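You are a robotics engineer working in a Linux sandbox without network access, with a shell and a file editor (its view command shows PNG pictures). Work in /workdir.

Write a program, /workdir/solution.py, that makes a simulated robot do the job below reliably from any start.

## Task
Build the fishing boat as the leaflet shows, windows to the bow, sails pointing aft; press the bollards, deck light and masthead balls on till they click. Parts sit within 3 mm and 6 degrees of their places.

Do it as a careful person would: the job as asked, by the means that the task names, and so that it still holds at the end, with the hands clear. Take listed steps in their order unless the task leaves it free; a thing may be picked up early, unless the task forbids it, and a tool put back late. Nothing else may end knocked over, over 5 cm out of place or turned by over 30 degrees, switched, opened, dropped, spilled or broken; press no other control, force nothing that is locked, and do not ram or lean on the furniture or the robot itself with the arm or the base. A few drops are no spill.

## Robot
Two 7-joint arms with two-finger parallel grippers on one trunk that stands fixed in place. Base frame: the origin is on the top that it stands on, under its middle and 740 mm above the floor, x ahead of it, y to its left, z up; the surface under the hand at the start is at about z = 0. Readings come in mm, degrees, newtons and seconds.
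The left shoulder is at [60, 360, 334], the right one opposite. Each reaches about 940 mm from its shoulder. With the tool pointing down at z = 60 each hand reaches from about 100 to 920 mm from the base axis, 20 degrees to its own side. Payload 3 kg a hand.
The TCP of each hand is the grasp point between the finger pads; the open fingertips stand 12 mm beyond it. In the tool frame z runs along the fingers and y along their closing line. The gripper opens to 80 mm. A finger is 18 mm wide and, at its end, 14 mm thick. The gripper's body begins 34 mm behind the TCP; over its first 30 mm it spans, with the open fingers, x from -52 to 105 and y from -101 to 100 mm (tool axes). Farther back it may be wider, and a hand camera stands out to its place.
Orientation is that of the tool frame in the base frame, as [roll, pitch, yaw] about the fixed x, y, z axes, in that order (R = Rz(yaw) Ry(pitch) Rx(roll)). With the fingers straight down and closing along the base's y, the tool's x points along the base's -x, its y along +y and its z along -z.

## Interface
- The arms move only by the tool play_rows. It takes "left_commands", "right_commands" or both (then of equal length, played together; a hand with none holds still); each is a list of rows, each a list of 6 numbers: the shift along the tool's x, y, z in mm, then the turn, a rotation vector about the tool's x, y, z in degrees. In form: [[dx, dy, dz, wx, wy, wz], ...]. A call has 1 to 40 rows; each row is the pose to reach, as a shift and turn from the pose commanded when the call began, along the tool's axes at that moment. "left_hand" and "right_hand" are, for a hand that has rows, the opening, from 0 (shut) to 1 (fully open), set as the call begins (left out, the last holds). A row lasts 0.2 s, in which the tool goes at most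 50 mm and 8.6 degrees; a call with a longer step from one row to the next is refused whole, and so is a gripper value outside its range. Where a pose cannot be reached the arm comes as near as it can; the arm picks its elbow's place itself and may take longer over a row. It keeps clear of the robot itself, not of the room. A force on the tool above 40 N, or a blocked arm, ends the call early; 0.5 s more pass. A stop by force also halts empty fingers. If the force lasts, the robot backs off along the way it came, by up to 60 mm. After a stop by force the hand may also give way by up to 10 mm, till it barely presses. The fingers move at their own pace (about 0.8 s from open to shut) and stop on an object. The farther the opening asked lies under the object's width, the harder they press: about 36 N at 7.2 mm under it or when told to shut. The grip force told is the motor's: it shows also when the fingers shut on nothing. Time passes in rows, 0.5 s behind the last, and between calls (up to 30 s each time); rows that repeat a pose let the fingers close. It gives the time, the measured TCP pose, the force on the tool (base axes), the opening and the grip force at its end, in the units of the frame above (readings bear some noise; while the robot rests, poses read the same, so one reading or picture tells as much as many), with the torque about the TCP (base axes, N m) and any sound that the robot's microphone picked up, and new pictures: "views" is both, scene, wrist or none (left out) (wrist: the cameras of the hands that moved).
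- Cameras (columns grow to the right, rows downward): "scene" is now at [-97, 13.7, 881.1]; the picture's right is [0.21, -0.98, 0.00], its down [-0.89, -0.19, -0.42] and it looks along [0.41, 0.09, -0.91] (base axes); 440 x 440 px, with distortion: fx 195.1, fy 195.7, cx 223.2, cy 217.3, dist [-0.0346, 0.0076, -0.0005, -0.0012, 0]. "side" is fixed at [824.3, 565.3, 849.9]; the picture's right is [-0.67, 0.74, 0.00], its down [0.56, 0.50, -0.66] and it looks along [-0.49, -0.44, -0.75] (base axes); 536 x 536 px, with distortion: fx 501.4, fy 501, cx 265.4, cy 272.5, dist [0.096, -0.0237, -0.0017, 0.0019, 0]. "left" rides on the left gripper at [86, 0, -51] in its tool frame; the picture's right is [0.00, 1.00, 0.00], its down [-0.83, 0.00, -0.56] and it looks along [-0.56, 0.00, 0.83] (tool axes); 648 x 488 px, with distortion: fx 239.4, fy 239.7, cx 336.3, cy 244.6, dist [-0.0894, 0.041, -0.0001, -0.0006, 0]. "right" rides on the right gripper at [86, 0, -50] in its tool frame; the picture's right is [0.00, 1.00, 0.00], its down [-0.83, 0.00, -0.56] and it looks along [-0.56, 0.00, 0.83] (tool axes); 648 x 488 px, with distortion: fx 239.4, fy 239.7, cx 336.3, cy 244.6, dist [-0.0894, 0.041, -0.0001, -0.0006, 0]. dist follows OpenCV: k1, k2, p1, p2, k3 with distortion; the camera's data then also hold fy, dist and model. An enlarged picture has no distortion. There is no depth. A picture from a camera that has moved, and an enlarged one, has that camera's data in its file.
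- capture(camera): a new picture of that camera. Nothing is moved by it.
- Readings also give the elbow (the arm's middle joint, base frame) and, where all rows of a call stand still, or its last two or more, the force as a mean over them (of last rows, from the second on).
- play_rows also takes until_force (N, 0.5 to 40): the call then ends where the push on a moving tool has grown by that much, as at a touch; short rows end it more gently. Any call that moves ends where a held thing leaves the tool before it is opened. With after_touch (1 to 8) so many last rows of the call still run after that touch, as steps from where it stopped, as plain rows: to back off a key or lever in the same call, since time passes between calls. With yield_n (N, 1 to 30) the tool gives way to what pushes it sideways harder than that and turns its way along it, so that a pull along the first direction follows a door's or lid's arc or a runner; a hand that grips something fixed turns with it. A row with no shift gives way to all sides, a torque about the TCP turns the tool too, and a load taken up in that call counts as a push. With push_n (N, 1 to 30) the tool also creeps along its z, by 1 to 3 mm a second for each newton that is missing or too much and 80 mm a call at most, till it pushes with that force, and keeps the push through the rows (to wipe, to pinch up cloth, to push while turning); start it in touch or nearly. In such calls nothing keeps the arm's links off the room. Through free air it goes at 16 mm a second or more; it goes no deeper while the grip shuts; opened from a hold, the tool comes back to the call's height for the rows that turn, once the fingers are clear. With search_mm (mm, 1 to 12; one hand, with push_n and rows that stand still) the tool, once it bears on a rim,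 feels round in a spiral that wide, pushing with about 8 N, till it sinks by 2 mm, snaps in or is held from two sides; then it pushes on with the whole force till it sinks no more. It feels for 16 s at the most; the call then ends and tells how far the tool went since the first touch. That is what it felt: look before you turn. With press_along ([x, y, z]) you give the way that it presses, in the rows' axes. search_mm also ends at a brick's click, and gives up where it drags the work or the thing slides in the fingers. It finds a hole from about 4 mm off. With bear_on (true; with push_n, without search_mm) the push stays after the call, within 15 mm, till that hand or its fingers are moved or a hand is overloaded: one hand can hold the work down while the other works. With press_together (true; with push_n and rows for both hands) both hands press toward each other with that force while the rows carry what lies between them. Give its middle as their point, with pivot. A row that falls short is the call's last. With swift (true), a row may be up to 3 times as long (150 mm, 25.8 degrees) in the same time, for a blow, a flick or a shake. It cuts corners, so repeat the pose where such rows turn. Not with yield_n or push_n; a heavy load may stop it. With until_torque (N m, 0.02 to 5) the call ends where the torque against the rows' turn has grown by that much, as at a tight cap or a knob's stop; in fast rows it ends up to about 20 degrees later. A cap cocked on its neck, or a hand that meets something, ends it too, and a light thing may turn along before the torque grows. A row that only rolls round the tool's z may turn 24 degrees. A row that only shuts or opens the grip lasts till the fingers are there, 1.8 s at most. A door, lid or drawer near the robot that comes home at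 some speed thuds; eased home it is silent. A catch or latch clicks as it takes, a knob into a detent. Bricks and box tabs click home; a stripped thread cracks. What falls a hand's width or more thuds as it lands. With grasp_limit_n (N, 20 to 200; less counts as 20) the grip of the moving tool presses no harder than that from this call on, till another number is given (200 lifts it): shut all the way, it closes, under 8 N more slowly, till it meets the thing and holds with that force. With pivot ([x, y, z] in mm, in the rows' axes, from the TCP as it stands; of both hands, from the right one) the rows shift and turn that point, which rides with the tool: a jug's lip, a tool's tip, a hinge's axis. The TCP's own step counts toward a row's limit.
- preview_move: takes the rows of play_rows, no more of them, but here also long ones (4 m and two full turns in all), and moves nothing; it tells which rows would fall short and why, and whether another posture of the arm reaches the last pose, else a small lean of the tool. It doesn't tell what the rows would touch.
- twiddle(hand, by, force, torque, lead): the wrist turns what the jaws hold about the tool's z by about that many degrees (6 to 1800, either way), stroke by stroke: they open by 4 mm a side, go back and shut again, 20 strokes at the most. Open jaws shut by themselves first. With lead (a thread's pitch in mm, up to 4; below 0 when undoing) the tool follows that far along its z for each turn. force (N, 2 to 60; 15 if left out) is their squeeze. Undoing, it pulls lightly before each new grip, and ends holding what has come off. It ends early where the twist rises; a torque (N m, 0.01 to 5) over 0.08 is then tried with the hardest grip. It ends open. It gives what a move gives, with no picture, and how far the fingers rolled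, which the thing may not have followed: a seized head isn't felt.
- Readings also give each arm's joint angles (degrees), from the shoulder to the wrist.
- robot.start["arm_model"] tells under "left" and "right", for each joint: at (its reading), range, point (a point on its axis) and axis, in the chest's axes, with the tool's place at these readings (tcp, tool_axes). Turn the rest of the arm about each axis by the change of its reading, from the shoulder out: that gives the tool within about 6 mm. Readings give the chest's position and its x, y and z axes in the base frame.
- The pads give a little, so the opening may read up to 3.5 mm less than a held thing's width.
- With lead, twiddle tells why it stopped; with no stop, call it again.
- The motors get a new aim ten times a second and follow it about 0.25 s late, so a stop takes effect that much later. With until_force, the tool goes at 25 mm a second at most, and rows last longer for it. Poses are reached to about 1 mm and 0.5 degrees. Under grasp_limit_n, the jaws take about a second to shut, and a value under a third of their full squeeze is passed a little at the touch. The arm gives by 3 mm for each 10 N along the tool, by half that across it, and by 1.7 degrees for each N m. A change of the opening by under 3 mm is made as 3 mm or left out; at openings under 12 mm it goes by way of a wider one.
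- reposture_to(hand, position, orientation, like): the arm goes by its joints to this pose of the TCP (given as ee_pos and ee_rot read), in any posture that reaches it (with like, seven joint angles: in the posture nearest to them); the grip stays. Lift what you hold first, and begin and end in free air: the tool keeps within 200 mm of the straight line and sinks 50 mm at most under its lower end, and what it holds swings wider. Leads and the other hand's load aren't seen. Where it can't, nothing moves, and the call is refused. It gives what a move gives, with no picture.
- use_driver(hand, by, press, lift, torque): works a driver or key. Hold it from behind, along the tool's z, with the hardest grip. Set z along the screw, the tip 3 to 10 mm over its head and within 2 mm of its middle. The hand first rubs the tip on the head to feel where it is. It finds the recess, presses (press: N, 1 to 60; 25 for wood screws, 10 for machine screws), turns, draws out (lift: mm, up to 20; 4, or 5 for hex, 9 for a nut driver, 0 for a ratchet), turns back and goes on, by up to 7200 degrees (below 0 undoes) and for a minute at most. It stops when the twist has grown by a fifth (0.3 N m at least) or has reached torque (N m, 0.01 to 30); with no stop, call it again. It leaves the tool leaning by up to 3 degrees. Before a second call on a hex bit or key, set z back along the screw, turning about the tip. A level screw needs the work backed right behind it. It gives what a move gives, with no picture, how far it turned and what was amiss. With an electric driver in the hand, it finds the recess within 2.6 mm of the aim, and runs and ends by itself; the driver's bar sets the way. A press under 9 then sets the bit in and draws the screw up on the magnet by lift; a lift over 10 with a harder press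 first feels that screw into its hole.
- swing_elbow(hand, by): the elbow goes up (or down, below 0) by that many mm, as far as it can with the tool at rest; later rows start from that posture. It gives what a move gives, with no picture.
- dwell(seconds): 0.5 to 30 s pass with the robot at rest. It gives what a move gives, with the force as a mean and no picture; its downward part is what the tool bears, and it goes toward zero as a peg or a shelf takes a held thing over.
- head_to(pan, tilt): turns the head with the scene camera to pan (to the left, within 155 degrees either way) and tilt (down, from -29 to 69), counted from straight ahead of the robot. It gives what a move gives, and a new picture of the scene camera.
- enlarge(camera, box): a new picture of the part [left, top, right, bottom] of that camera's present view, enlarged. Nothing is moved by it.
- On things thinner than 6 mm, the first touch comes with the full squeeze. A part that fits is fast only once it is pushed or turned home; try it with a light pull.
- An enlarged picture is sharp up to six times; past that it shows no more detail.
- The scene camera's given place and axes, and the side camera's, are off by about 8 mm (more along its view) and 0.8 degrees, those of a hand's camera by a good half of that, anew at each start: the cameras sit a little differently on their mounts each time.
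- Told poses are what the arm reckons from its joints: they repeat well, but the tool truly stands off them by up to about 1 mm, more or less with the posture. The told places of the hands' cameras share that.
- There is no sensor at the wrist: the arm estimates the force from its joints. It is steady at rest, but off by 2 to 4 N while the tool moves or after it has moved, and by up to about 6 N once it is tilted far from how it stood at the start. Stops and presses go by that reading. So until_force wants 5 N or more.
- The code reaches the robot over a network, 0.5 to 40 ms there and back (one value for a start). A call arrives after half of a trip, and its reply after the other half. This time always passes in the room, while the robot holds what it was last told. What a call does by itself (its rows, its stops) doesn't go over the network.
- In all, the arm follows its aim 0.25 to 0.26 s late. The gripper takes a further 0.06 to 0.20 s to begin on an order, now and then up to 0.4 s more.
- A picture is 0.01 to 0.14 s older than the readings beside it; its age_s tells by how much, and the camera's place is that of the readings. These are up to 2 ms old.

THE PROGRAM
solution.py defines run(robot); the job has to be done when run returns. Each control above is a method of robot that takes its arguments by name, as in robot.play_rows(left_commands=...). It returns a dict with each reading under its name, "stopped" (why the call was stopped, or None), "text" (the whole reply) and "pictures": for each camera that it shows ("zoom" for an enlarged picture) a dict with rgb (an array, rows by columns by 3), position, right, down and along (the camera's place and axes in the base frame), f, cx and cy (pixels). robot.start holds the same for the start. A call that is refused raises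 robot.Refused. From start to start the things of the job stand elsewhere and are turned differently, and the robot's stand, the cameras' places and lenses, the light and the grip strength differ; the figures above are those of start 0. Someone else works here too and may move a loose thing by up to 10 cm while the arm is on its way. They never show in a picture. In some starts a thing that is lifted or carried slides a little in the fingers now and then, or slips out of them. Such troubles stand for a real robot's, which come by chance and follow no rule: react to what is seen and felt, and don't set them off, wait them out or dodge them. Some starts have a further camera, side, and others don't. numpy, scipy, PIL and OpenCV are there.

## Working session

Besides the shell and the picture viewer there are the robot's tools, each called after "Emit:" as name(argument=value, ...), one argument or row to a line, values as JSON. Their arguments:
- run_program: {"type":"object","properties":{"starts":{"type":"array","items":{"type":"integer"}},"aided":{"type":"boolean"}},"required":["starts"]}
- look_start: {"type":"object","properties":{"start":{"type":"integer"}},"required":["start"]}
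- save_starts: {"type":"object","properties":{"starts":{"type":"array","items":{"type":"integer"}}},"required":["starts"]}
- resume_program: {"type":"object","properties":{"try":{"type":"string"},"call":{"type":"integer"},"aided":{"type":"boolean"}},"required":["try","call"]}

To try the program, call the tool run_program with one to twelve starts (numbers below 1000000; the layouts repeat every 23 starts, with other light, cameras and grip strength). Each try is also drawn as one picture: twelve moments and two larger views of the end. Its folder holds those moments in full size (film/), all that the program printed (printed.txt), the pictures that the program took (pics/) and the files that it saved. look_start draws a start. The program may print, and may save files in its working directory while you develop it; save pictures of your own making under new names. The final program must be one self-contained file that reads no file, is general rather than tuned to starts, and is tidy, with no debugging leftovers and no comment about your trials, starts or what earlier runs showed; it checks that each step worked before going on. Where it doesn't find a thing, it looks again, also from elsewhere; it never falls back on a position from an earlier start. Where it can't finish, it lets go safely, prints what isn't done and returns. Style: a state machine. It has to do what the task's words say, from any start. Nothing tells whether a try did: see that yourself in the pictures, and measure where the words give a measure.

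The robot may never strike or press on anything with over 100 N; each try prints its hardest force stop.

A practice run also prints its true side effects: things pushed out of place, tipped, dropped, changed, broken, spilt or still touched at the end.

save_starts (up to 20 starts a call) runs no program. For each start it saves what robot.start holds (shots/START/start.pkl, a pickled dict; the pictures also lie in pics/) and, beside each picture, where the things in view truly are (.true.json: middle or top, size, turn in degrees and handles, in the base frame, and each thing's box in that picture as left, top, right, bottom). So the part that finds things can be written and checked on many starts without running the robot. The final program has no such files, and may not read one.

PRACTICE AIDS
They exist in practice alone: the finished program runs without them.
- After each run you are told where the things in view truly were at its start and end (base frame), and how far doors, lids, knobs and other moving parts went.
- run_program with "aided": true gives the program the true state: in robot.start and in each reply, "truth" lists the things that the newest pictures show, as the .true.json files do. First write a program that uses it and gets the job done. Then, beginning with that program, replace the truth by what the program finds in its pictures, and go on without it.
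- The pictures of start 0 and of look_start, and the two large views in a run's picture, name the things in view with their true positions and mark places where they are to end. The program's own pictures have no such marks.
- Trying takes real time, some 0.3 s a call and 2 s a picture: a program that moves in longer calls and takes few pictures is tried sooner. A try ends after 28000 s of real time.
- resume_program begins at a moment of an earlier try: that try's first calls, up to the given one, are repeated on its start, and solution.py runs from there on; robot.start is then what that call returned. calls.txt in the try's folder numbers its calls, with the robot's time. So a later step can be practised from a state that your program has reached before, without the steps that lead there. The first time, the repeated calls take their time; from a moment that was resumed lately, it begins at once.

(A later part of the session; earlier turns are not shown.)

```bash
cd /workdir && cat src/g_plan.py src/h_hand.py
```

```text
# ---------------------------------------------------------------- choosing hand, grip and postures

APPROACH = 70.0         # an empty hand comes and goes along its fingers, this far
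HOVER = 25.0            # a held part waits this high over its peg
PICK_PLAY, RELEASE_PLAY = 12.0, 7.0     # how much wider than the part the fingers open
TILTS = (0, *(way * tilt for tilt in (15, 28, 40, 50, 62, 75, 90, 105, 120, 135, 150) for way in (1, -1)), 180)


@dataclass
class Reach:
    """A tool pose that an arm can take, with the posture from which it goes there in a straight line."""

    arm: Arm
    cost: float
    index: int
    pose: np.ndarray
    posture: np.ndarray


@dataclass
class Targets:
    """Poses in which a part may be let go, with their costs and the heights of the ways down to them."""

    poses: np.ndarray
    costs: np.ndarray
    heights: np.ndarray
    aside: bool = False     # they are on the table, not on the boat


@dataclass
class Transfer:
    """How to take a part from where it is to a target. `grip` is the tool's pose in the part's axes."""

    part: Thing
    targets: Targets
    cost: float
    grip: np.ndarray
    width: float
    pick: Reach
    place: Reach
    idle: np.ndarray


def likenesses(kind):
    """The turns that leave a part looking the same."""
    return np.array([frame(yaw=yaw) for yaw in np.arange(0, 360, kind.period or 15)])


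def aligned(kind, pose, like):
    """The pose, turned about its own z as near to `like` as leaves the part looking the same."""
    turn = inverse(pose) @ like
    yaw = math.degrees(math.atan2(turn[1, 0] - turn[0, 1], turn[0, 0] + turn[1, 1]))
    return pose @ frame(yaw=kind.period * round(yaw / kind.period) if kind.period else yaw)


def moved(poses, shifts):
    out = poses.copy()
    out[:, :3, 3] += shifts
    return out


def slant(poses):
    """How far from straight down the fingers point."""
    return np.degrees(np.arccos(np.clip(-poses[..., 2, 2], -1, 1)))


def awkwardness(arm, q):
    tight = np.maximum(25 - np.minimum(q - arm.low, arm.high - q), 0)
    return (np.sum(tight ** 2, -1) / 200 + np.maximum(60 - q[..., 3], 0) / 6
            + np.abs(q[..., 2]) / 45 + np.abs(q[..., 4]) / 70)


class Planner:
    """Finds reaches and transfers that keep clear of the world and of postures that the robot has turned down."""

    def __init__(self, world):
        self.world = world
        self.refused = {arm: np.zeros((0, 7)) for arm in world.arms}

    def refuse(self, reach):
        self.refused[reach.arm] = np.vstack([self.refused[reach.arm], reach.posture])

    def rests(self, arm):
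        """Postures with the hand drawn up out of the way, the best first."""
        q = np.array([(turn, lean, 0, 105, 0, 75 - lean, -45) for turn in (0, -40, 25, -80, 50)
                      for lean in (-45, -25, -5)], float)
        bulk = arm.spheres[arm.spheres[:, 0] > 1]
        return q[self.world.room(arm.centres(q, bulk), bulk[:, 4] + bulk[:, 5]).min(1) >= TRAVEL_ROOM]

    def parking(self, arm, idle):
        """What it costs to bring the other arm into the posture `idle`."""
        return np.abs(idle - self.world.postures[self.world.other(arm)]).max() / 100

    def hand_costs(self, arm, poses, lines, opening, skip):
        """For each tool pose, what its lack of room costs; infinite if the hand can't get in or out."""
        room = self.world.hand_room(arm, poses, opening, skip)
        cost = np.where(room >= 0, 0.0, np.inf)
        for line in lines:
            for share in np.linspace(0, 1, 2 + int(np.linalg.norm(line[0]) / 14))[1:]:
                alive = np.flatnonzero(np.isfinite(cost))
                if len(alive):
                    room = self.world.hand_room(arm, moved(poses[alive], share * line[alive]), opening, skip)
                    cost[alive] = np.maximum(cost[alive], np.where(room >= 0, 0.4 * (8 - room), np.inf))
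        return cost

    def reach(self, arm, poses, costs, lines, opening, skip=(), idle=None, near=None, limit=np.inf):
        """The cheapest of the tool poses from which the arm can follow each of the lines (shifts of the tool).

        The Reach holds the posture at the far end of the first line.
        """
        lines = [np.broadcast_to(line, (len(poses), 3)) for line in lines]
        usable = np.flatnonzero(costs < limit)
        index, q = arm.postures(poses[usable])
        index = usable[index]
        near = self.world.postures[arm] if near is None else near
        cost = costs[index] + awkwardness(arm, q) + np.abs(q - near).max(1) / 120
        tried = np.unique(index)
        if len(tried):
            extra = np.zeros(len(poses))
            extra[tried] = self.hand_costs(arm, poses[tried], [line[tried] for line in lines], opening, skip)
            cost += extra[index]
        order = np.flatnonzero((cost < limit) & (arm.slack(q) > 5))
        order = order[np.argsort(cost[order])]
        order = np.r_[order[:24], order[24::1 + len(order) // 400]]
        spheres = arm.spheres[arm.spheres[:, 4] > 15]
        for chunk in np.split(order, range(24, len(order), 100)):
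            room = self.world.arm_room(arm, q[chunk], spheres, skip, idle) if len(chunk) else np.zeros(0)
            chunk, room = chunk[room >= 0], room[room >= 0]
            ends = []
            for line in lines:
                at = q[chunk]
                for share in np.linspace(0, 1, 2 + int(np.linalg.norm(line[0]) / 30))[1:] if len(chunk) else ():
                    ahead = arm.follow(at, moved(poses[index[chunk]], share * line[index[chunk]]))
                    smooth = (np.abs(ahead - at).max(1) < 16) & (arm.slack(ahead) > 4)
                    at = np.where(smooth[:, None], ahead, at)
                    room = np.minimum(room, np.where(smooth, self.world.arm_room(arm, at, spheres, skip, idle), -1))
                ends.append(at)
            ends = ends[0] if ends else q[chunk]
            fresh = np.all(np.abs(ends[:, None] - self.refused[arm]).max(2) > 20, 1)
            total = np.where((room >= 0) & fresh, cost[chunk] + 0.15 * (TRAVEL_ROOM - room), np.inf)
            if np.isfinite(total).any():
                best = total.argmin()
                return Reach(arm, total[best], index[chunk[best]], poses[index[chunk[best]]], ends[best])
        return None

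    def viewpoint(self, arm, point, distance, slants=(10, 25, 40), skip=(), side=None, idle=None):
        """A reach from which the hand's camera has the point in free view; `side` is the way to look from."""
        sight = CAMERA_MOUNT[:3, 3] + distance * CAMERA_MOUNT[:3, :3] @ unit([0, -0.1, 1])
        options = grid(np.array(slants, float), np.arange(0.0, 360, 20))
        poses = np.array([tool_pose(point, yaw, 28 - angle) @ frame(-sight) for angle, yaw in options])
        eyes = (poses @ CAMERA_MOUNT)[:, :3, 3]
        costs = np.abs(options[:, 0] - slants[0]) / 15
        if side is not None:
            costs += 4 * (1 - unit((eyes - point)[:, :2]) @ unit(side))
        screens = self.world.screens(skip)
        for k, eye in enumerate(eyes):
            if screened(eye, np.array([point], float), screens, 6)[0]:
                costs[k] += 10
        costs += TRAVEL_ROOM - self.world.hand_room(arm, poses, 80)
        return self.reach(arm, poses, costs, [], 80, idle=idle)

    @staticmethod
    def grips(kind, source):
        """The ways to grip a part that lies at `source`, cheapest first: (cost, grip, width, tool poses)."""
        floor = carry(source, kind.shape.corners)[:, 2].min()
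        turned = source @ likenesses(kind)
        found = []
        for (side, width), (rank, hold), offset, tilt, turn in itertools.product(
                enumerate(kind.widths), enumerate(kind.holds), kind.offsets, TILTS, range(0, int(kind.period) or 1, 180)):
            if turn and kind.period < 360:
                continue
            across = frame([0, 0, 0], 90 * side + turn) @ frame([offset, 0, 0])
            grip = across @ tool_pose([0, 0, hold], 0, tilt) @ frame([0, 0, -4])
            tools = turned @ grip
            level = (np.abs(tools[:, 2, 1]) < 0.1) & (slant(tools) < 92)
            if not level.any():
                continue
            first = np.flatnonzero(level)[np.argmin(slant(tools[level]))]
            lowest = carry(tools[first], [(x, 0, z) for x in (-9, 9) for z in (-5, FINGERTIP)])[:, 2].min()
            grip = frame(turned[first, 2, :3] * max(0.0, floor + 1.6 - lowest)) @ grip
            heights = np.arange(*kind.grippable, 0.5)
            on_pad = carry(inverse(grip) @ across, heights[:, None] * UP)
            overlap = 0.5 * np.sum((np.abs(on_pad[:, 0]) < 8) & (on_pad[:, 2] > -4.5) & (on_pad[:, 2] < 11))
            if overlap >= 5:
                level &= slant(tools) < slant(tools[first]) + 10
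                cost = (0.7 * rank + 0.3 * side + abs(offset) / 12 + max(0, 9 - overlap) / 2
                        + slant(tools[first]) / 9 + abs(tilt) / 30)
                found.append((cost, grip, width, (turned @ grip)[level]))
        return sorted(found, key=lambda option: option[0])

    def seats(self, step):
        """The targets on the boat for a step."""
        turns_ = likenesses(step.kind)
        early = np.repeat(np.array(step.early, float), len(turns_))
        poses = np.tile(self.world.hull.pose @ frame(step.seat) @ turns_, (len(step.early), 1, 1))
        return Targets(moved(poses, early[:, None] * UP), early / 12, step.slide + HOVER - early)

    def free_spots(self, part, bare):
        """The targets on the table, out of the bare points, that leave the most room to take the part again."""
        world = self.world
        bare = bare[world.on_table(bare, 90) & (bare[:, 0] > 120)]
        away = np.linalg.norm(bare[:, :2] - part.pose[:2, 3], axis=1)
        low = world.clearance(bare + 10 * UP, part.shape.radius + 50, [part]) - part.shape.radius
        worth = low + 0.5 * world.clearance(bare + 100 * UP, 150, [part]) - away / 30
        for arm in world.arms:
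            worth -= np.maximum(np.abs(np.linalg.norm((bare - arm.shoulder)[:, :2], axis=1) - 500) - 200, 0) / 8
        worth[(low < 12) | (away < 30)] = -np.inf
        rests = [rest @ turn for rest, _ in part.kind.rests if lean_of(rest) < 135
                 for turn in (np.eye(4), frame(yaw=180))[:1 + (lean_of(rest) > 45 and part.kind.period < 360)]]
        poses, costs, most = [], [], worth.max(initial=-np.inf)
        while np.isfinite(worth).any() and len(costs) < 4 * 12 * len(rests):
            spot = bare[worth.argmax()]
            for rest, yaw in itertools.product(rests, range(0, 360, 30)):
                poses.append(frame(spot, yaw) @ rest)
                costs.append((most - worth.max()) / 5 + lean_of(rest) / 8)
            worth[np.linalg.norm(bare - spot, axis=1) < 110] = -np.inf
        return Targets(np.reshape(poses, (-1, 4, 4)), np.array(costs), np.full(len(costs), 40.0), aside=True)

    def placing(self, arm, part, grip, width, targets, idle=None, near=None, limit=np.inf):
        """The best reach that puts the gripped part on one of the targets."""
        poses = targets.poses @ grip
        costs = np.where((slant(poses) > 95) | (np.abs(poses[:, 2, 1]) > 0.3), np.inf, targets.costs)
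        return self.reach(arm, poses, costs, [targets.heights[:, None] * UP, -APPROACH * poses[:, :3, 2]],
                          width + RELEASE_PLAY, [part], idle, near, limit)

    def lift(self, part):
        """How far straight up the part has to go before it is free."""
        return min(part.shape.high[2] + 5, 75.0) if part.parent else 35.0

    def transfer(self, part, targets):
        """The cheapest way to bring the part to one of the targets, or None."""
        best = None
        options = self.grips(part.kind, part.pose)
        rests = {arm: self.rests(self.world.other(arm))[::3] for arm in self.world.arms}
        for choice, (cost, grip, width, tools), arm in itertools.product(range(4), options, self.world.arms):
            if choice >= len(rests[arm]) or (choice and best and best.cost < 16):
                continue
            idle = rests[arm][choice]
            base = cost + 2 * choice + self.parking(arm, idle)
            spare = (best.cost if best else np.inf) - base
            if spare < 1.5:
                continue
            pick = self.reach(arm, tools, np.zeros(len(tools)), [-APPROACH * tools[:, :3, 2], self.lift(part) * UP],
                              width + PICK_PLAY, [part], idle, limit=spare)
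            place = pick and self.placing(arm, part, grip, width, targets, idle, pick.posture, spare - pick.cost)
            if place and pick.cost + place.cost < spare:
                best = Transfer(part, targets, base + pick.cost + place.cost, grip, width, pick, place, idle)
        return best

    def prod(self, arm, part, idle):
        """A reach that puts the shut fingertips on top of a part."""
        top = carry(part.pose, part.shape.high * UP)
        options = grid([0.0, 10.0, -10.0], np.arange(0.0, 360, 15))
        poses = np.array([tool_pose(top, yaw, tilt) @ frame([0, 0, -FINGERTIP]) for tilt, yaw in options])
        return self.reach(arm, moved(poses, 3 * UP), np.abs(options[:, 0]) / 4, [APPROACH * UP], 0, [part], idle)

# ---------------------------------------------------------------- moving and looking

NARROWEST_VIEW = 45.0       # the radius that an enlarged picture covers at least


class Trouble(Exception):
    """Something did not go as planned."""


class Blocked(Trouble):
    """A move could not be planned, was refused, or did not arrive."""


class Slipped(Trouble):
    """The held part has left the fingers."""

    def __init__(self, hand):
        super().__init__(f"a part slipped out of the {hand.name} hand")
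        self.hand = hand


class Hand:
    """One arm with its gripper and camera. Every reply of the robot keeps the world's postures up to date."""

    def __init__(self, robot, world, arm):
        self.robot, self.world, self.arm, self.name = robot, world, arm, arm.name
        self.correction = np.eye(4)     # from the camera's pose as told to its true one
        self.green = TABLE_GREEN        # the table's colour in its latest pictures
        self.load = None                # the part held
        self.grip = None                # the tool's pose in that part's axes
        self.held_width = 0.0           # the opening just after it was gripped
        self.clicked = False            # whether a click was heard since
        self.way_out = None             # while the fingers are among things: the pose to go straight back to
        self.note(robot.start)
        self.mount = inverse(self.pose) @ View(robot.start["pictures"][self.name]).told
        self.lens = robot.start["pictures"][self.name]

    def note(self, reply):
        self.force = np.array(reply[f"{self.name}_ft_force"], float)
        self.clicked |= any(word in str(reply.get("heard")) for word in ("snap", "click"))
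        turn = Rotation.from_euler("xyz", reply[f"{self.name}_ee_rot"], degrees=True)
        self.stand(frame(reply[f"{self.name}_ee_pos"], rotation=turn.as_matrix()))
        self.world.postures[self.arm] = np.array(reply[f"{self.name}_joint angles"], float)
        self.world.openings[self.arm] = float(reply[f"{self.name}_grip_width"])
        if self.load and self.opening < self.held_width - 3.5:
            raise Slipped(self)
        return reply

    def stand(self, pose):
        self.pose = pose
        if self.load:
            self.load.put(pose @ inverse(self.grip))

    @property
    def opening(self):
        return self.world.openings[self.arm]

    def call(self, control, **arguments):
        try:
            return getattr(self.robot, control)(**arguments)
        except self.robot.Refused as refusal:
            raise Blocked(str(refusal)) from refusal

    def spheres(self):
        """The arm with what it holds."""
        spheres = self.arm.body_spheres(self.opening)
        if not self.load:
            return spheres
        points = carry(inverse(self.grip), self.load.shape.surface(16))
        return np.concatenate([spheres, [(TOOL, *point, 1, 0) for point in points]])

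    def travel(self, posture):
        """Goes to a posture along a route that keeps clear of the world."""
        if np.abs(posture - self.world.postures[self.arm]).max() < 5 and gap(self.pose, self.arm.tool(posture)) < 2:
            return
        route = find_route(self.world, self.arm, posture, self.spheres(), [self.load])
        if route is None:
            raise Blocked(f"no free way for the {self.name} arm")
        for goal in route:
            start = self.world.postures[self.arm]
            for q in np.linspace(start, goal, 2 + int(np.abs(goal - start)[:6].max() / 50))[1:]:
                pose = self.arm.tool(q)
                reply = self.note(self.call(
                    "reposture_to", hand=self.name, position=pose[:3, 3].tolist(), like=q.tolist(),
                    orientation=Rotation.from_matrix(pose[:3, :3]).as_euler("xyz", degrees=True).tolist()))
                if gap(self.pose, pose) > 8:
                    raise Blocked(f"the {self.name} arm stopped on its way: {reply['stopped']}")

    def rows(self, goal, step):
        way = inverse(self.pose) @ goal
        whole = np.r_[way[:3, 3], spin_of(way)]
        count = math.ceil(max(np.linalg.norm(whole[:3]) / step, np.linalg.norm(whole[3:]) / 6, 1))
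        return np.linspace(0, whole, min(count, 40) + 1)[1:].tolist()

    def play(self, rows, opening=None, **options):
        options[f"{self.name}_commands"] = rows
        if opening is not None:
            options[f"{self.name}_hand"] = float(np.clip(opening / 80, 0, 1))
        return self.note(self.call("play_rows", **options))

    def glide(self, goal, step=20.0, opening=None, **options):
        """Goes in a straight line, `step` mm a row; tells whether it arrived."""
        self.play(self.rows(goal, step), opening, **options)
        return gap(self.pose, goal) < 2

    def can_glide(self, goal):
        reply = self.call("preview_move", **{f"{self.name}_commands": self.rows(goal, 20)})
        return f"{self.name} hand would fall short" not in reply

    def grasp(self, part, pose, width):
        """Shuts the fingers on a part that lies at that pose; tells whether they hold something of its width."""
        held = inverse(self.pose) @ pose
        self.play([[0.0] * 6], 0)
        if not -4 < self.opening - width < 3:
            return False
        across = held[1, :3].round() if part.kind.period else np.cross([0, 0, 1], np.cross(held[1, :3], [0, 0, 1]))
        square = Rotation.align_vectors([0, 1, 0], held[:3, :3] @ across)[0].as_matrix()
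        middle = carry(held, [0, 0, np.clip(inverse(held)[2, 3], *part.kind.grippable)])
        held = frame(middle * [1, 0, 1], rotation=square) @ frame(-middle) @ held
        self.load, self.grip, self.held_width, self.clicked = part, inverse(held), self.opening, False
        self.stand(self.pose)
        return True

    def release(self, opening):
        self.load = None
        self.play([[0.0] * 6], opening)

    def withdraw(self):
        """Goes straight back out from among things."""
        goal, self.way_out = self.way_out, None
        return goal is None or self.glide(goal, 14)

    def press(self, force, travel):
        """Pushes down by small steps till it hears a click, reaches that force or has sunk that far.

        It gives way to the sideways force that comes from the arm's bending. Returns the greatest force.
        """
        start, at_rest, greatest = self.pose, self.force, 0.0
        for _ in range(20):
            push = self.force - at_rest
            greatest = max(greatest, push[2])
            if self.clicked or greatest > force or start[2, 3] - self.pose[2, 3] > travel:
                break
            shift = [*(0.15 * push[:2]), -1.4]
            self.play([[*(shift @ self.pose[:3, :3]), 0.0, 0.0, 0.0]])
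        ease = 0.4 * max(self.force[2] - at_rest[2], 0) * UP
        self.play([[*(ease @ self.pose[:3, :3]), 0.0, 0.0, 0.0]])
        return greatest

    def look(self, point=None, radius=None):
        """A picture: the camera's whole view, or the part of it within the radius of a base-frame point."""
        if point is None:
            picture = self.call("capture", camera=self.name)["pictures"][self.name]
        else:
            whole = View(self.lens)
            whole.pose = self.pose @ self.mount @ self.correction
            pixels = whole.project(point + max(radius, NARROWEST_VIEW) * np.r_[np.eye(3), -np.eye(3)])
            size = whole.size * np.clip(np.max(np.ptp(pixels, axis=0) / whole.size), 1 / 6, 1)
            corner = np.clip((pixels.min(0) + pixels.max(0) - size) / 2, 0, whole.size - size)
            box = np.r_[corner, corner + size].round().astype(int).tolist()
            picture = self.call("enlarge", camera=self.name, box=box)["pictures"]["zoom"]
        view = View(picture, self.correction)
        view.tool = view.told @ inverse(self.mount)
        view.robot = [(PALM, view.tool), self.world.beads(self.arm, False), self.world.beads(self.world.other(self.arm)),
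                      *((FINGER, view.tool @ pose) for pose in finger_poses(self.opening))]
        self.stand(view.tool)
        return view.balance(self.green)
```

```bash
cd /workdir && cat src/i_scout.py
```

```text
# ---------------------------------------------------------------- finding things

ON_TABLE = (3, 3, 0, 0, 0, 4)       # how freely a fit may move a thing that rests on the table


@dataclass
class Sighting:
    """A pose found in a picture, with how well the colours (cover) and the edges (share) agree."""

    kind: Kind
    pose: np.ndarray
    cover: float
    share: float

    @property
    def score(self):
        return self.cover + self.share

    @property
    def credible(self):
        return self.cover > 0.4 and self.share > 0.3 and self.score > 0.95


def settle(view, kind, matches, tries=3):
    """Fits the edges for the best few colour matches that differ in their turn; the best Sighting."""
    sightings, taken = [], []
    for cover, pose in matches:
        if cover < max(0.25, matches[0][0] - 0.2) or len(taken) == tries:
            break
        if all(np.linalg.norm(spin_of(inverse(other) @ pose)) > 25 for other in taken):
            taken.append(pose)
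            upright_round = not kind.period and lean_of(pose) % 180 < 1
            spread = np.multiply(ON_TABLE, [1, 1, 1, 1, 1, not upright_round])
            pose, share = refine([view], kind.shape, pose, spread, about=kind.shape.middle)
            sightings.append(Sighting(kind, pose, cover, share))
    return max(sightings, key=lambda sighting: sighting.score, default=Sighting(kind, matches[0][1], 0.0, 0.0))


def ringed(view, sighting):
    """How much of what the picture shows close round a sighting is bare table."""
    shape, middle = sighting.kind.shape, carry(sighting.pose, sighting.kind.shape.middle)
    rim = view.ground(view.project(carry(sighting.pose, shape.corners)), middle[2]) - middle
    ways = circle(1, 0, count=48)
    ring = middle + ways * ((rim @ ways.T).max(0)[:, None] + 3)
    ring = ring[view.shows(ring, view.screens, 3)]
    return (view.sample(view.mask("table"), ring).sum() + 1) / (len(ring) + 2)


def examine(view, kind, point, reach, tumbled=False):
    """The best Sighting of a part of that kind whose middle is seen about where the point is."""
    best, pixel = None, view.project(point)
    for rest, period in kind.rests if tumbled else kind.rests[:1 + kind.topples]:
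        at = view.ground(pixel, carry(rest, kind.shape.middle)[2]) * [1, 1, 0]
        poses = [frame(at, yaw) @ rest for yaw in np.arange(0, period or 1, 6)]
        sighting = settle(view, kind, sweep(view, kind.shape, kind.colours, poses, reach), 4)
        if best is None or sighting.score > best.score + 0.12:
            best = sighting
        if best.score > 1.7:
            break
    return best


class Scout:
    """Keeps the world up to date from the cameras' pictures."""

    def __init__(self, robot, world):
        self.robot, self.world = robot, world
        self.axes = np.arange(-100.0, 900, 10), np.arange(-850.0, 850, 10)
        self.cells = grid(*self.axes, [0.0])
        self.seen = np.zeros(len(self.cells), bool)     # cells of the table that a camera has had in free view
        self.bare = np.zeros(len(self.cells), bool)     # those that showed the table's own colour
        self.searched = np.zeros(len(self.cells), bool)     # those that a hand's camera has seen from near by
        self.strangers = []                             # spots that were looked at closely and are no part
        self.tumbled = set()                            # the kinds of parts that may lie any way up
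        self.head_correction = np.eye(4)

    def balanced(self, view, green=TABLE_GREEN):
        """Balances a wide picture by the table in it."""
        some = self.cells[::7][self.world.on_table(self.cells[::7], 80)]
        some = some[view.shows(some, self.world.screens(), 10)]
        return view.balance(np.median(view.sample(view.rgb, some), 0) if len(some) > 25 else green)

    def head_view(self, picture):
        view = View(picture, self.head_correction)
        view.robot = [self.world.beads(arm) for arm in self.world.arms]
        return self.balanced(view)

    def head_zoom(self):
        """The table as the head sees it, enlarged."""
        whole = View(self.robot.start["pictures"]["scene"])
        (near, right), (far, left) = self.world.table
        pixels = whole.project(grid([near + 100, far], [right - 40, left + 40], [0.0]))
        size = whole.size * min(1, np.max(np.ptp(pixels, axis=0) / whole.size))
        corner = np.clip((pixels.min(0) + pixels.max(0) - size) / 2, 0, whole.size - size)
        box = np.r_[corner, corner + size].round().astype(int).tolist()
        return self.head_view(self.robot.enlarge(camera="scene", box=box)["pictures"]["zoom"])

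    def measure_table(self, view, reach):
        """Moves the table's far, left and right edges to where its colour ends, if that shows in the picture."""
        table, screens = self.world.table, self.world.screens()
        for corner, axis in ((1, 0), (1, 1), (0, 1)):
            across = table[corner, axis] + (2 * corner - 1) * span(reach, 2)
            along = np.arange(table[0, 1 - axis] + 100, table[1, 1 - axis] - 30, 15)
            points = grid(along, across, [0.0])[:, [1 - axis, axis, 2]].reshape(len(along), -1, 3)
            green = view.sample(view.mask("table"), points) & view.frames(points, 3)
            green = ndimage.binary_opening(green, np.ones((1, 10)))
            last = len(across) - 1 - green[:, ::-1].argmax(1)
            lines = np.flatnonzero(last < len(across) - 5)
            lines = lines[view.shows(points[lines, last[lines] + 4], screens, 6)]
            ends = across[last[lines]]
            alike = np.abs(ends[:, None] - ends) < 7
            if len(ends) and alike.sum(1).max() >= 7:
                table[corner, axis] = np.median(ends[alike[alike.sum(1).argmax()]])

    def find_furniture(self, view):
        """Finds the hull, the leaflet and the rack anywhere on the table; tells whether all three were there."""
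        world = self.world
        middle = np.r_[world.table.mean(0), 0]
        for thing, yaws in ((world.hull, span(177, 6)), (world.leaflet, span(40, 4)), (world.rack, span(177, 6))):
            known = [other for other in (world.hull, world.leaflet) if other.pose is not None and other is not thing]
            view.screens = [(other.shape, other.pose) for other in known]
            at = middle
            for reach in (500, 40):
                matches = sweep(view, thing.shape, thing.kind.colours, [frame(at, yaw) for yaw in yaws], reach)
                at = matches[0][1][:3, 3]
            sighting = settle(view, thing.kind, matches)
            if not sighting.credible:
                return False
            thing.put(sighting.pose)
        world.rack.put(max((world.rack.pose @ frame(yaw=yaw) for yaw in (0, 180)), key=self.rack_likeness(view)))
        return True

    def rack_likeness(self, view):
        """A measure of how well the rack, with what it holds, agrees with the picture in a given pose."""
        riders = self.world.riders(self.world.rack)

        def likeness(pose):
            on_rack = [np.eye(4), *(rider.local for rider in riders[1:])]
            return fit([(view, rider.shape) for rider in riders],
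                       lambda x: [inverse(view.pose) @ pose @ nudge(x) @ local for local in on_rack],
                       (3, 3, 1e-3, 1e-3, 1e-3, 2), (3, 2))[1]

        return likeness

    def realign(self, view, hull):
        """Takes the hull's pose as a hand's camera has measured it, and corrects the head's findings by that."""
        error = (hull[:3, 3] - self.world.hull.pose[:3, 3]) * [1, 1, 0]
        view.pose = shifted(view.pose, error)
        self.head_correction = inverse(view.told) @ view.pose
        self.world.hull.put(hull)
        self.world.table += error[:2]
        for thing in (self.world.rack, self.world.leaflet):
            thing.put(shifted(thing.pose, error))

    def track(self, view, thing):
        """Measures one of the large things anew. None: too little of it is in view; else whether it was there."""
        view.screens = self.world.screens([thing])
        points = carry(thing.pose, Sight(view, thing.shape, inverse(view.pose) @ thing.pose).points)
        if len(points) < 100 or np.sqrt(np.linalg.eigvalsh(np.cov(points[:, :2].T))[0]) < 18:
            return None
        before = refine([view], thing.shape, thing.pose, np.zeros(6), (2,))[1]
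        pose, _ = search(view, thing.shape, [thing.pose @ frame(yaw=yaw) for yaw in span(2, 1)],
                         grid(span(14, 2), span(14, 2), [0.0]))
        pose, share = refine([view], thing.shape, pose, ON_TABLE, (4, 3, 2))
        evidence = share * len(points)
        if share > max(0.45, before + 0.1) and (evidence > 0.8 * thing.evidence or (share > 0.65 and evidence > 250)):
            thing.put(pose)
            thing.evidence = evidence
        thing.evidence = max(thing.evidence, before * len(points))
        return max(share, before) > 0.3

    def note_bare(self, view):
        """Notes which cells the picture shows bare; returns those that it shows from well above."""
        rays = self.cells - view.eye
        shown = np.flatnonzero(np.linalg.norm(rays[:, :2], axis=1) < -1.2 * rays[:, 2])
        shown = shown[view.shows(self.cells[shown], self.world.screens(self.world.clutter), 6)]
        self.seen[shown] = True
        self.bare[shown] |= view.sample(view.mask("table"), self.cells[shown])
        return shown

    def next_target(self, hints):
        """The point of the table that is most worth a look, or None once all of it has been searched.

        hints: (point, how far round it a missing part may well be).
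        """
        world = self.world
        left = np.flatnonzero(~self.searched & world.on_table(self.cells, 20) & (self.cells[:, 0] > 0))
        left = left[~screened(4000 * UP, self.cells[left], world.screens(), 8)]
        if not len(left):
            return None
        worth = np.zeros(len(self.cells))
        for point, reach in hints:
            worth[left] += reach ** -2 / (1 + (np.linalg.norm(self.cells[left] - point * [1, 1, 0], axis=1) / reach) ** 4)
        worth *= np.where(self.bare, 1, 5)
        worth = ndimage.gaussian_filter(worth.reshape(len(self.axes[0]), -1), 7).ravel()
        target = self.cells[left[worth[left].argmax()]]
        self.searched |= np.linalg.norm(self.cells - target, axis=1) < 45
        return target

    def start_over(self):
        """Forgets where it has looked."""
        self.searched[:] = False
        self.strangers = []

    def map_clutter(self):
        """Takes what covers the table and is nothing known for an obstacle, and trusts the rest to be free."""
        world = self.world
        covered = np.flatnonzero(self.seen & ~self.bare & world.on_table(self.cells, 15))
        covered = covered[~screened(4000 * UP, self.cells[covered], world.screens(world.clutter), 22)]
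        image = np.isin(np.arange(len(self.cells)), covered).reshape(len(self.axes[0]), -1)
        labels, count = ndimage.label(ndimage.binary_opening(image, np.ones((3, 3))))
        world.clutter = []
        for label in range(1, count + 1):
            points = (self.cells[labels.ravel() == label, None, :2] + grid([-8, 8], [-8, 8])).reshape(-1, 2)
            outline = cv2.convexHull(points.astype(np.float32))[:, 0]
            world.clutter.append(fixture([prism(outline, 0, min(110.0, 1.5 * np.ptp(points, axis=0).max()))]))
        world.unknown = 0.0

    def loose(self, hand=None):
        """The parts that are not on the rack, on the boat or in that hand."""
        return [part for part in self.world.parts.values()
                if part.parent is None and (hand is None or part is not hand.load)]

    def forget_moved(self, view, hand):
        """Forgets the place of a loose part where the picture shows the bare table instead."""
        for part in self.loose(hand):
            if part.pose is not None and np.linalg.norm(part.pose[:3, 3] - view.eye) < 450:
                points = carry(part.pose, (part.shape.corners + part.shape.middle) / 2)
                shown = view.shows(points, self.world.screens([part]), 3)
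                if shown.mean() > 0.7 and view.sample(view.mask("table"), points[shown]).mean() > 0.8:
                    part.local = None

    def spots(self, view):
        """Patches of a part's size that are neither table nor anything known, the largest first: (point, radius)."""
        foreign = ~view.mask("table")[::2, ::2]
        where = np.argwhere(foreign)
        points = view.ground(2.0 * where[:, ::-1])
        rays = points - view.eye
        asked = (np.linalg.norm(rays[:, :2], axis=1) < -1.6 * rays[:, 2]) & self.world.on_table(points, 8)
        asked[asked] = view.shows(points[asked], self.world.screens(), 3.5)
        foreign[tuple(where.T)] = asked
        labels, count = ndimage.label(ndimage.binary_dilation(foreign))
        found = []
        for label in range(1, count + 1):
            pixels = 2.0 * np.argwhere(foreign & (labels == label))[:, ::-1]
            points = view.ground(pixels, 12.0)
            point = (points.min(0) + points.max(0)) / 2
            pixel = 2 * (point - view.eye) @ view.pose[:3, 2] / view.focal[0]
            breadth = pixel + 4 * np.sqrt(abs(np.linalg.eigvalsh(np.cov(points[:, :2].T, bias=True))[0]))
            radius = np.linalg.norm(points - point, axis=1).max()
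            if len(points) * pixel ** 2 > 45 and breadth > 7 and radius < 95 and view.within(pixels, 6).all():
                found.append((point, radius))
        return sorted(found, key=lambda spot: -spot[1])

    def identify(self, hand, point, radius):
        """Looks closely at a spot, and notes the part that lies there; tells whether there was one."""
        view = hand.look(point, max(1.2 * radius + 12, 32))
        view.screens = self.world.screens([*self.loose(hand), *self.world.clutter])
        around = point + grid(span(radius + 2, 1), span(radius + 2, 1), [0.0])
        around = around[view.shows(around, self.world.screens(self.world.clutter))]
        sightings = [examine(view, kind, point, 6 + max(0.4 * kind.shape.radius, radius - 0.7 * kind.shape.radius),
                             kind in self.tumbled)
                     for kind in dict.fromkeys(part.kind for part in self.loose(hand))
                     if view.sample(view.mask(kind.colours[0]), around).sum() > 25]
        best = max(sightings, key=lambda sighting: sighting.score, default=None)
        if best is None or not best.credible or ringed(view, best) < 0.6:
            return False

        def doubt(part):
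            """It is the part known to lie there, else a missing one, else the nearest, which has been moved."""
            return 12 if part.pose is None else gap(part.pose, best.pose)

        part = min((part for part in self.loose(hand) if part.kind is best.kind), key=doubt)
        if doubt(part) < 140:
            part.put(best.pose)
        return doubt(part) < 140

    def wide(self, hand):
        view = self.balanced(hand.look(), hand.green)
        hand.green = view.green
        return view

    def scan(self, hand, view=None):
        """Takes in what a hand's camera shows; tells whether the hull and the rack still stand where they stood."""
        world = self.world
        view = view or self.wide(hand)
        steady = [self.track(view, thing) for thing in (world.hull, world.rack, world.leaflet)]
        if False in steady[:2]:
            return False
        self.measure_table(view, 40)
        self.forget_moved(view, hand)
        tried = list(self.strangers)
        spots = self.spots(view)
        while spots:
            point, radius = spots.pop(0)
            if all(np.linalg.norm(point - other) + abs(radius - size) > 8 + size / 4 for other, size in tried):
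                tried.append((point, radius))
                if not self.identify(hand, point, radius):
                    self.strangers.append((point, radius))
                elif radius > 20:
                    spots = self.spots(view)
        shown = self.note_bare(view)
        self.searched[shown] |= self.bare[shown]
        return True

    def close_view(self, hand, part, margin=8.0):
        """An enlarged picture of a part, with everything else as screens."""
        view = hand.look(carry(part.pose, part.shape.middle), 0.85 * part.shape.radius + margin)
        view.screens = self.world.screens([part, *self.world.clutter])
        return view

    def find_again(self, hand, part):
        """Measures a part from close by; returns the view, or None, forgetting its place, if it isn't there."""
        view = self.close_view(hand, part, 16)
        if part.parent is None:
            sighting = examine(view, part.kind, carry(part.pose, part.shape.middle), 12, part.kind in self.tumbled)
            pose, found = sighting.pose, sighting.credible
        else:
            turns_ = [part.pose @ frame(yaw=yaw) for yaw in span(24 if part.kind.period else 0, 3)]
            pose, _ = search(view, part.shape, turns_, grid(span(4, 0.5), span(4, 0.5), [0.0]))
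            pose, share = refine([view], part.shape, pose, (1, 1, 0.3, 1, 1, 3 if part.kind.period else 0))
            found = share > 0.35
        if not found:
            part.local = part.parent = None
            return None
        part.put(pose, part.parent)
        return view

    @staticmethod
    def triangulate(views, part, pose):
        """A part's pose, height included, from views at several distances; and the share of edges that agree."""
        turn = 3 if part.kind.period or lean_of(pose) > 45 else 0
        lean = 0.05 if part.parent is None else 1.0
        pose, _ = refine(views, part.shape, pose, (1.5, 1.5, 1, lean, lean, turn), (8, 5, 3, 2, 2), part.shape.middle)
        return pose, refine(views[-1:], part.shape, pose, np.zeros(6), (2,))[1]

    def measure_grip(self, hand, view):
        """Fits the held part to a picture, since it may have slid in the fingers."""
        part = hand.load
        view.screens = []
        before = inverse(hand.grip)
        x, share = fit([(view, part.shape)], lambda y: [inverse(view.pose) @ view.tool @ nudge(y) @ before],
                       (0.3, 0.5, 0.15, 0.5, 1.5, 0.5 if part.kind.period else 0.01))
        hand.grip = inverse(nudge(x) @ before)
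        hand.stand(view.tool)
        return x, share

    def measure_seat(self, hand, step, wide):
        """The pose in which the held part will sit, from the hull or from the part that is to carry it."""
        world, part = self.world, hand.load
        top = carry(world.hull.pose, np.add(step.seat, step.slide * UP))
        middle = carry(part.pose, part.shape.middle)
        view = hand.look((top + middle) / 2, np.linalg.norm(top - middle) / 2 + 0.7 * part.shape.radius + 10)
        self.measure_grip(hand, view)
        wide.screens = view.screens = world.screens([world.hull])
        hull, _ = refine([wide], HULL.shape, world.hull.pose, (2, 2, 1, 0.1, 0.1, 1), (3, 2, 2), step.seat)
        hull, _ = refine([view], HULL.shape, hull, (0.3, 0.3, 0, 0, 0, 0), (4, 3, 2))
        world.hull.put(hull)
        if step.on is None:
            return hull @ frame(step.seat)
        below = next(other for other in STEPS if other.name == step.on)
        carrier = world.parts[below]
        wide.screens = view.screens = world.screens([carrier])
        spread = (0.5, 0.5, 0.3, 0.1, 0.1, 2) if carrier.kind.period else (0.2, 0.2, 0.1, 0.7, 0.7, 0)
        carrier.put(refine([wide, view], carrier.shape, carrier.pose, spread)[0], world.hull)
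        return carrier.pose @ frame(np.subtract(step.seat, below.seat))

    def measure_fitted(self, hand, step):
        """Fits a part that sits on the boat to a picture; returns how much of its edges and colours agree."""
        part = self.world.parts[step]
        view = self.close_view(hand, part, 14)
        turns_ = [part.pose @ frame(yaw=yaw) for yaw in span(12 if part.kind.period == 360 else 0, 3)]
        pose, _ = search(view, part.shape, turns_, grid([0.0], [0.0], np.arange(-1, 9, 0.5)))
        pose, share = refine([view], part.shape, pose, (0.3, 0.3, 2, 0.5, 0.5, 3 if part.kind.period else 0))
        part.put(pose, self.world.hull)
        return share


def calibrate(hand, hull, hull_views, finger_views):
    """Finds how the hand's camera truly sits, from pictures of the hull and of the open fingers.

    Returns the hull's pose, or None if the pictures don't agree.
    """
    seen = []
    for view in hull_views:
        matches = sweep(view, HULL.shape, HULL.colours, [hull @ frame(yaw=yaw) for yaw in span(6, 2)], 40)
        pose, _ = search(view, HULL.shape, [matches[0][1] @ frame(yaw=yaw) for yaw in span(2, 1)],
                         grid(span(10, 2), span(10, 2), span(8, 4)))
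        seen.append(inverse(view.pose) @ refine([view], HULL.shape, pose, (5, 5, 5, 1, 1, 2))[0])
    start = hull_views[0].pose @ seen[0]
    start = frame(start[:3, 3] * [1, 1, 0], yaw_of(start))

    def hulls(x):
        return [inverse(view.told @ nudge(x)) @ start @ nudge(x[6:]) for view in hull_views]

    def fingers(x):
        return [inverse(hand.mount @ nudge(x)) @ frame(x[12:15]) @ pose for pose in finger_poses(80 + x[15])]

    def misses(x):
        corners = HULL.shape.corners[::25]
        return np.concatenate([x / spread, *((carry(a, corners) - carry(b, corners)).ravel() for a, b in zip(hulls(x), seen))])

    spread = np.array([6, 6, 6, 1, 1, 1, 10, 10, 0.7, 0.1, 0.1, 3, 0.35, 0.35, 0.35, 0.4])
    x = least_squares(misses, np.zeros(len(spread)), loss="soft_l1").x
    for view in finger_views:
        view.robot = []
    pairs = [(view, HULL.shape) for view in hull_views] + [(view, FINGER) for view in finger_views for _ in range(2)]
    x, share = fit(pairs, lambda y: hulls(y) + fingers(y) * len(finger_views), spread, (6, 5, 4, 3, 2, 2), x)
    if share < 0.4:
        return None
    hand.correction, hand.mount = nudge(x), frame(-x[12:15]) @ hand.mount
    pose = start @ nudge(x[6:])
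    return frame(pose[:3, 3] * [1, 1, 0], yaw_of(pose))
```

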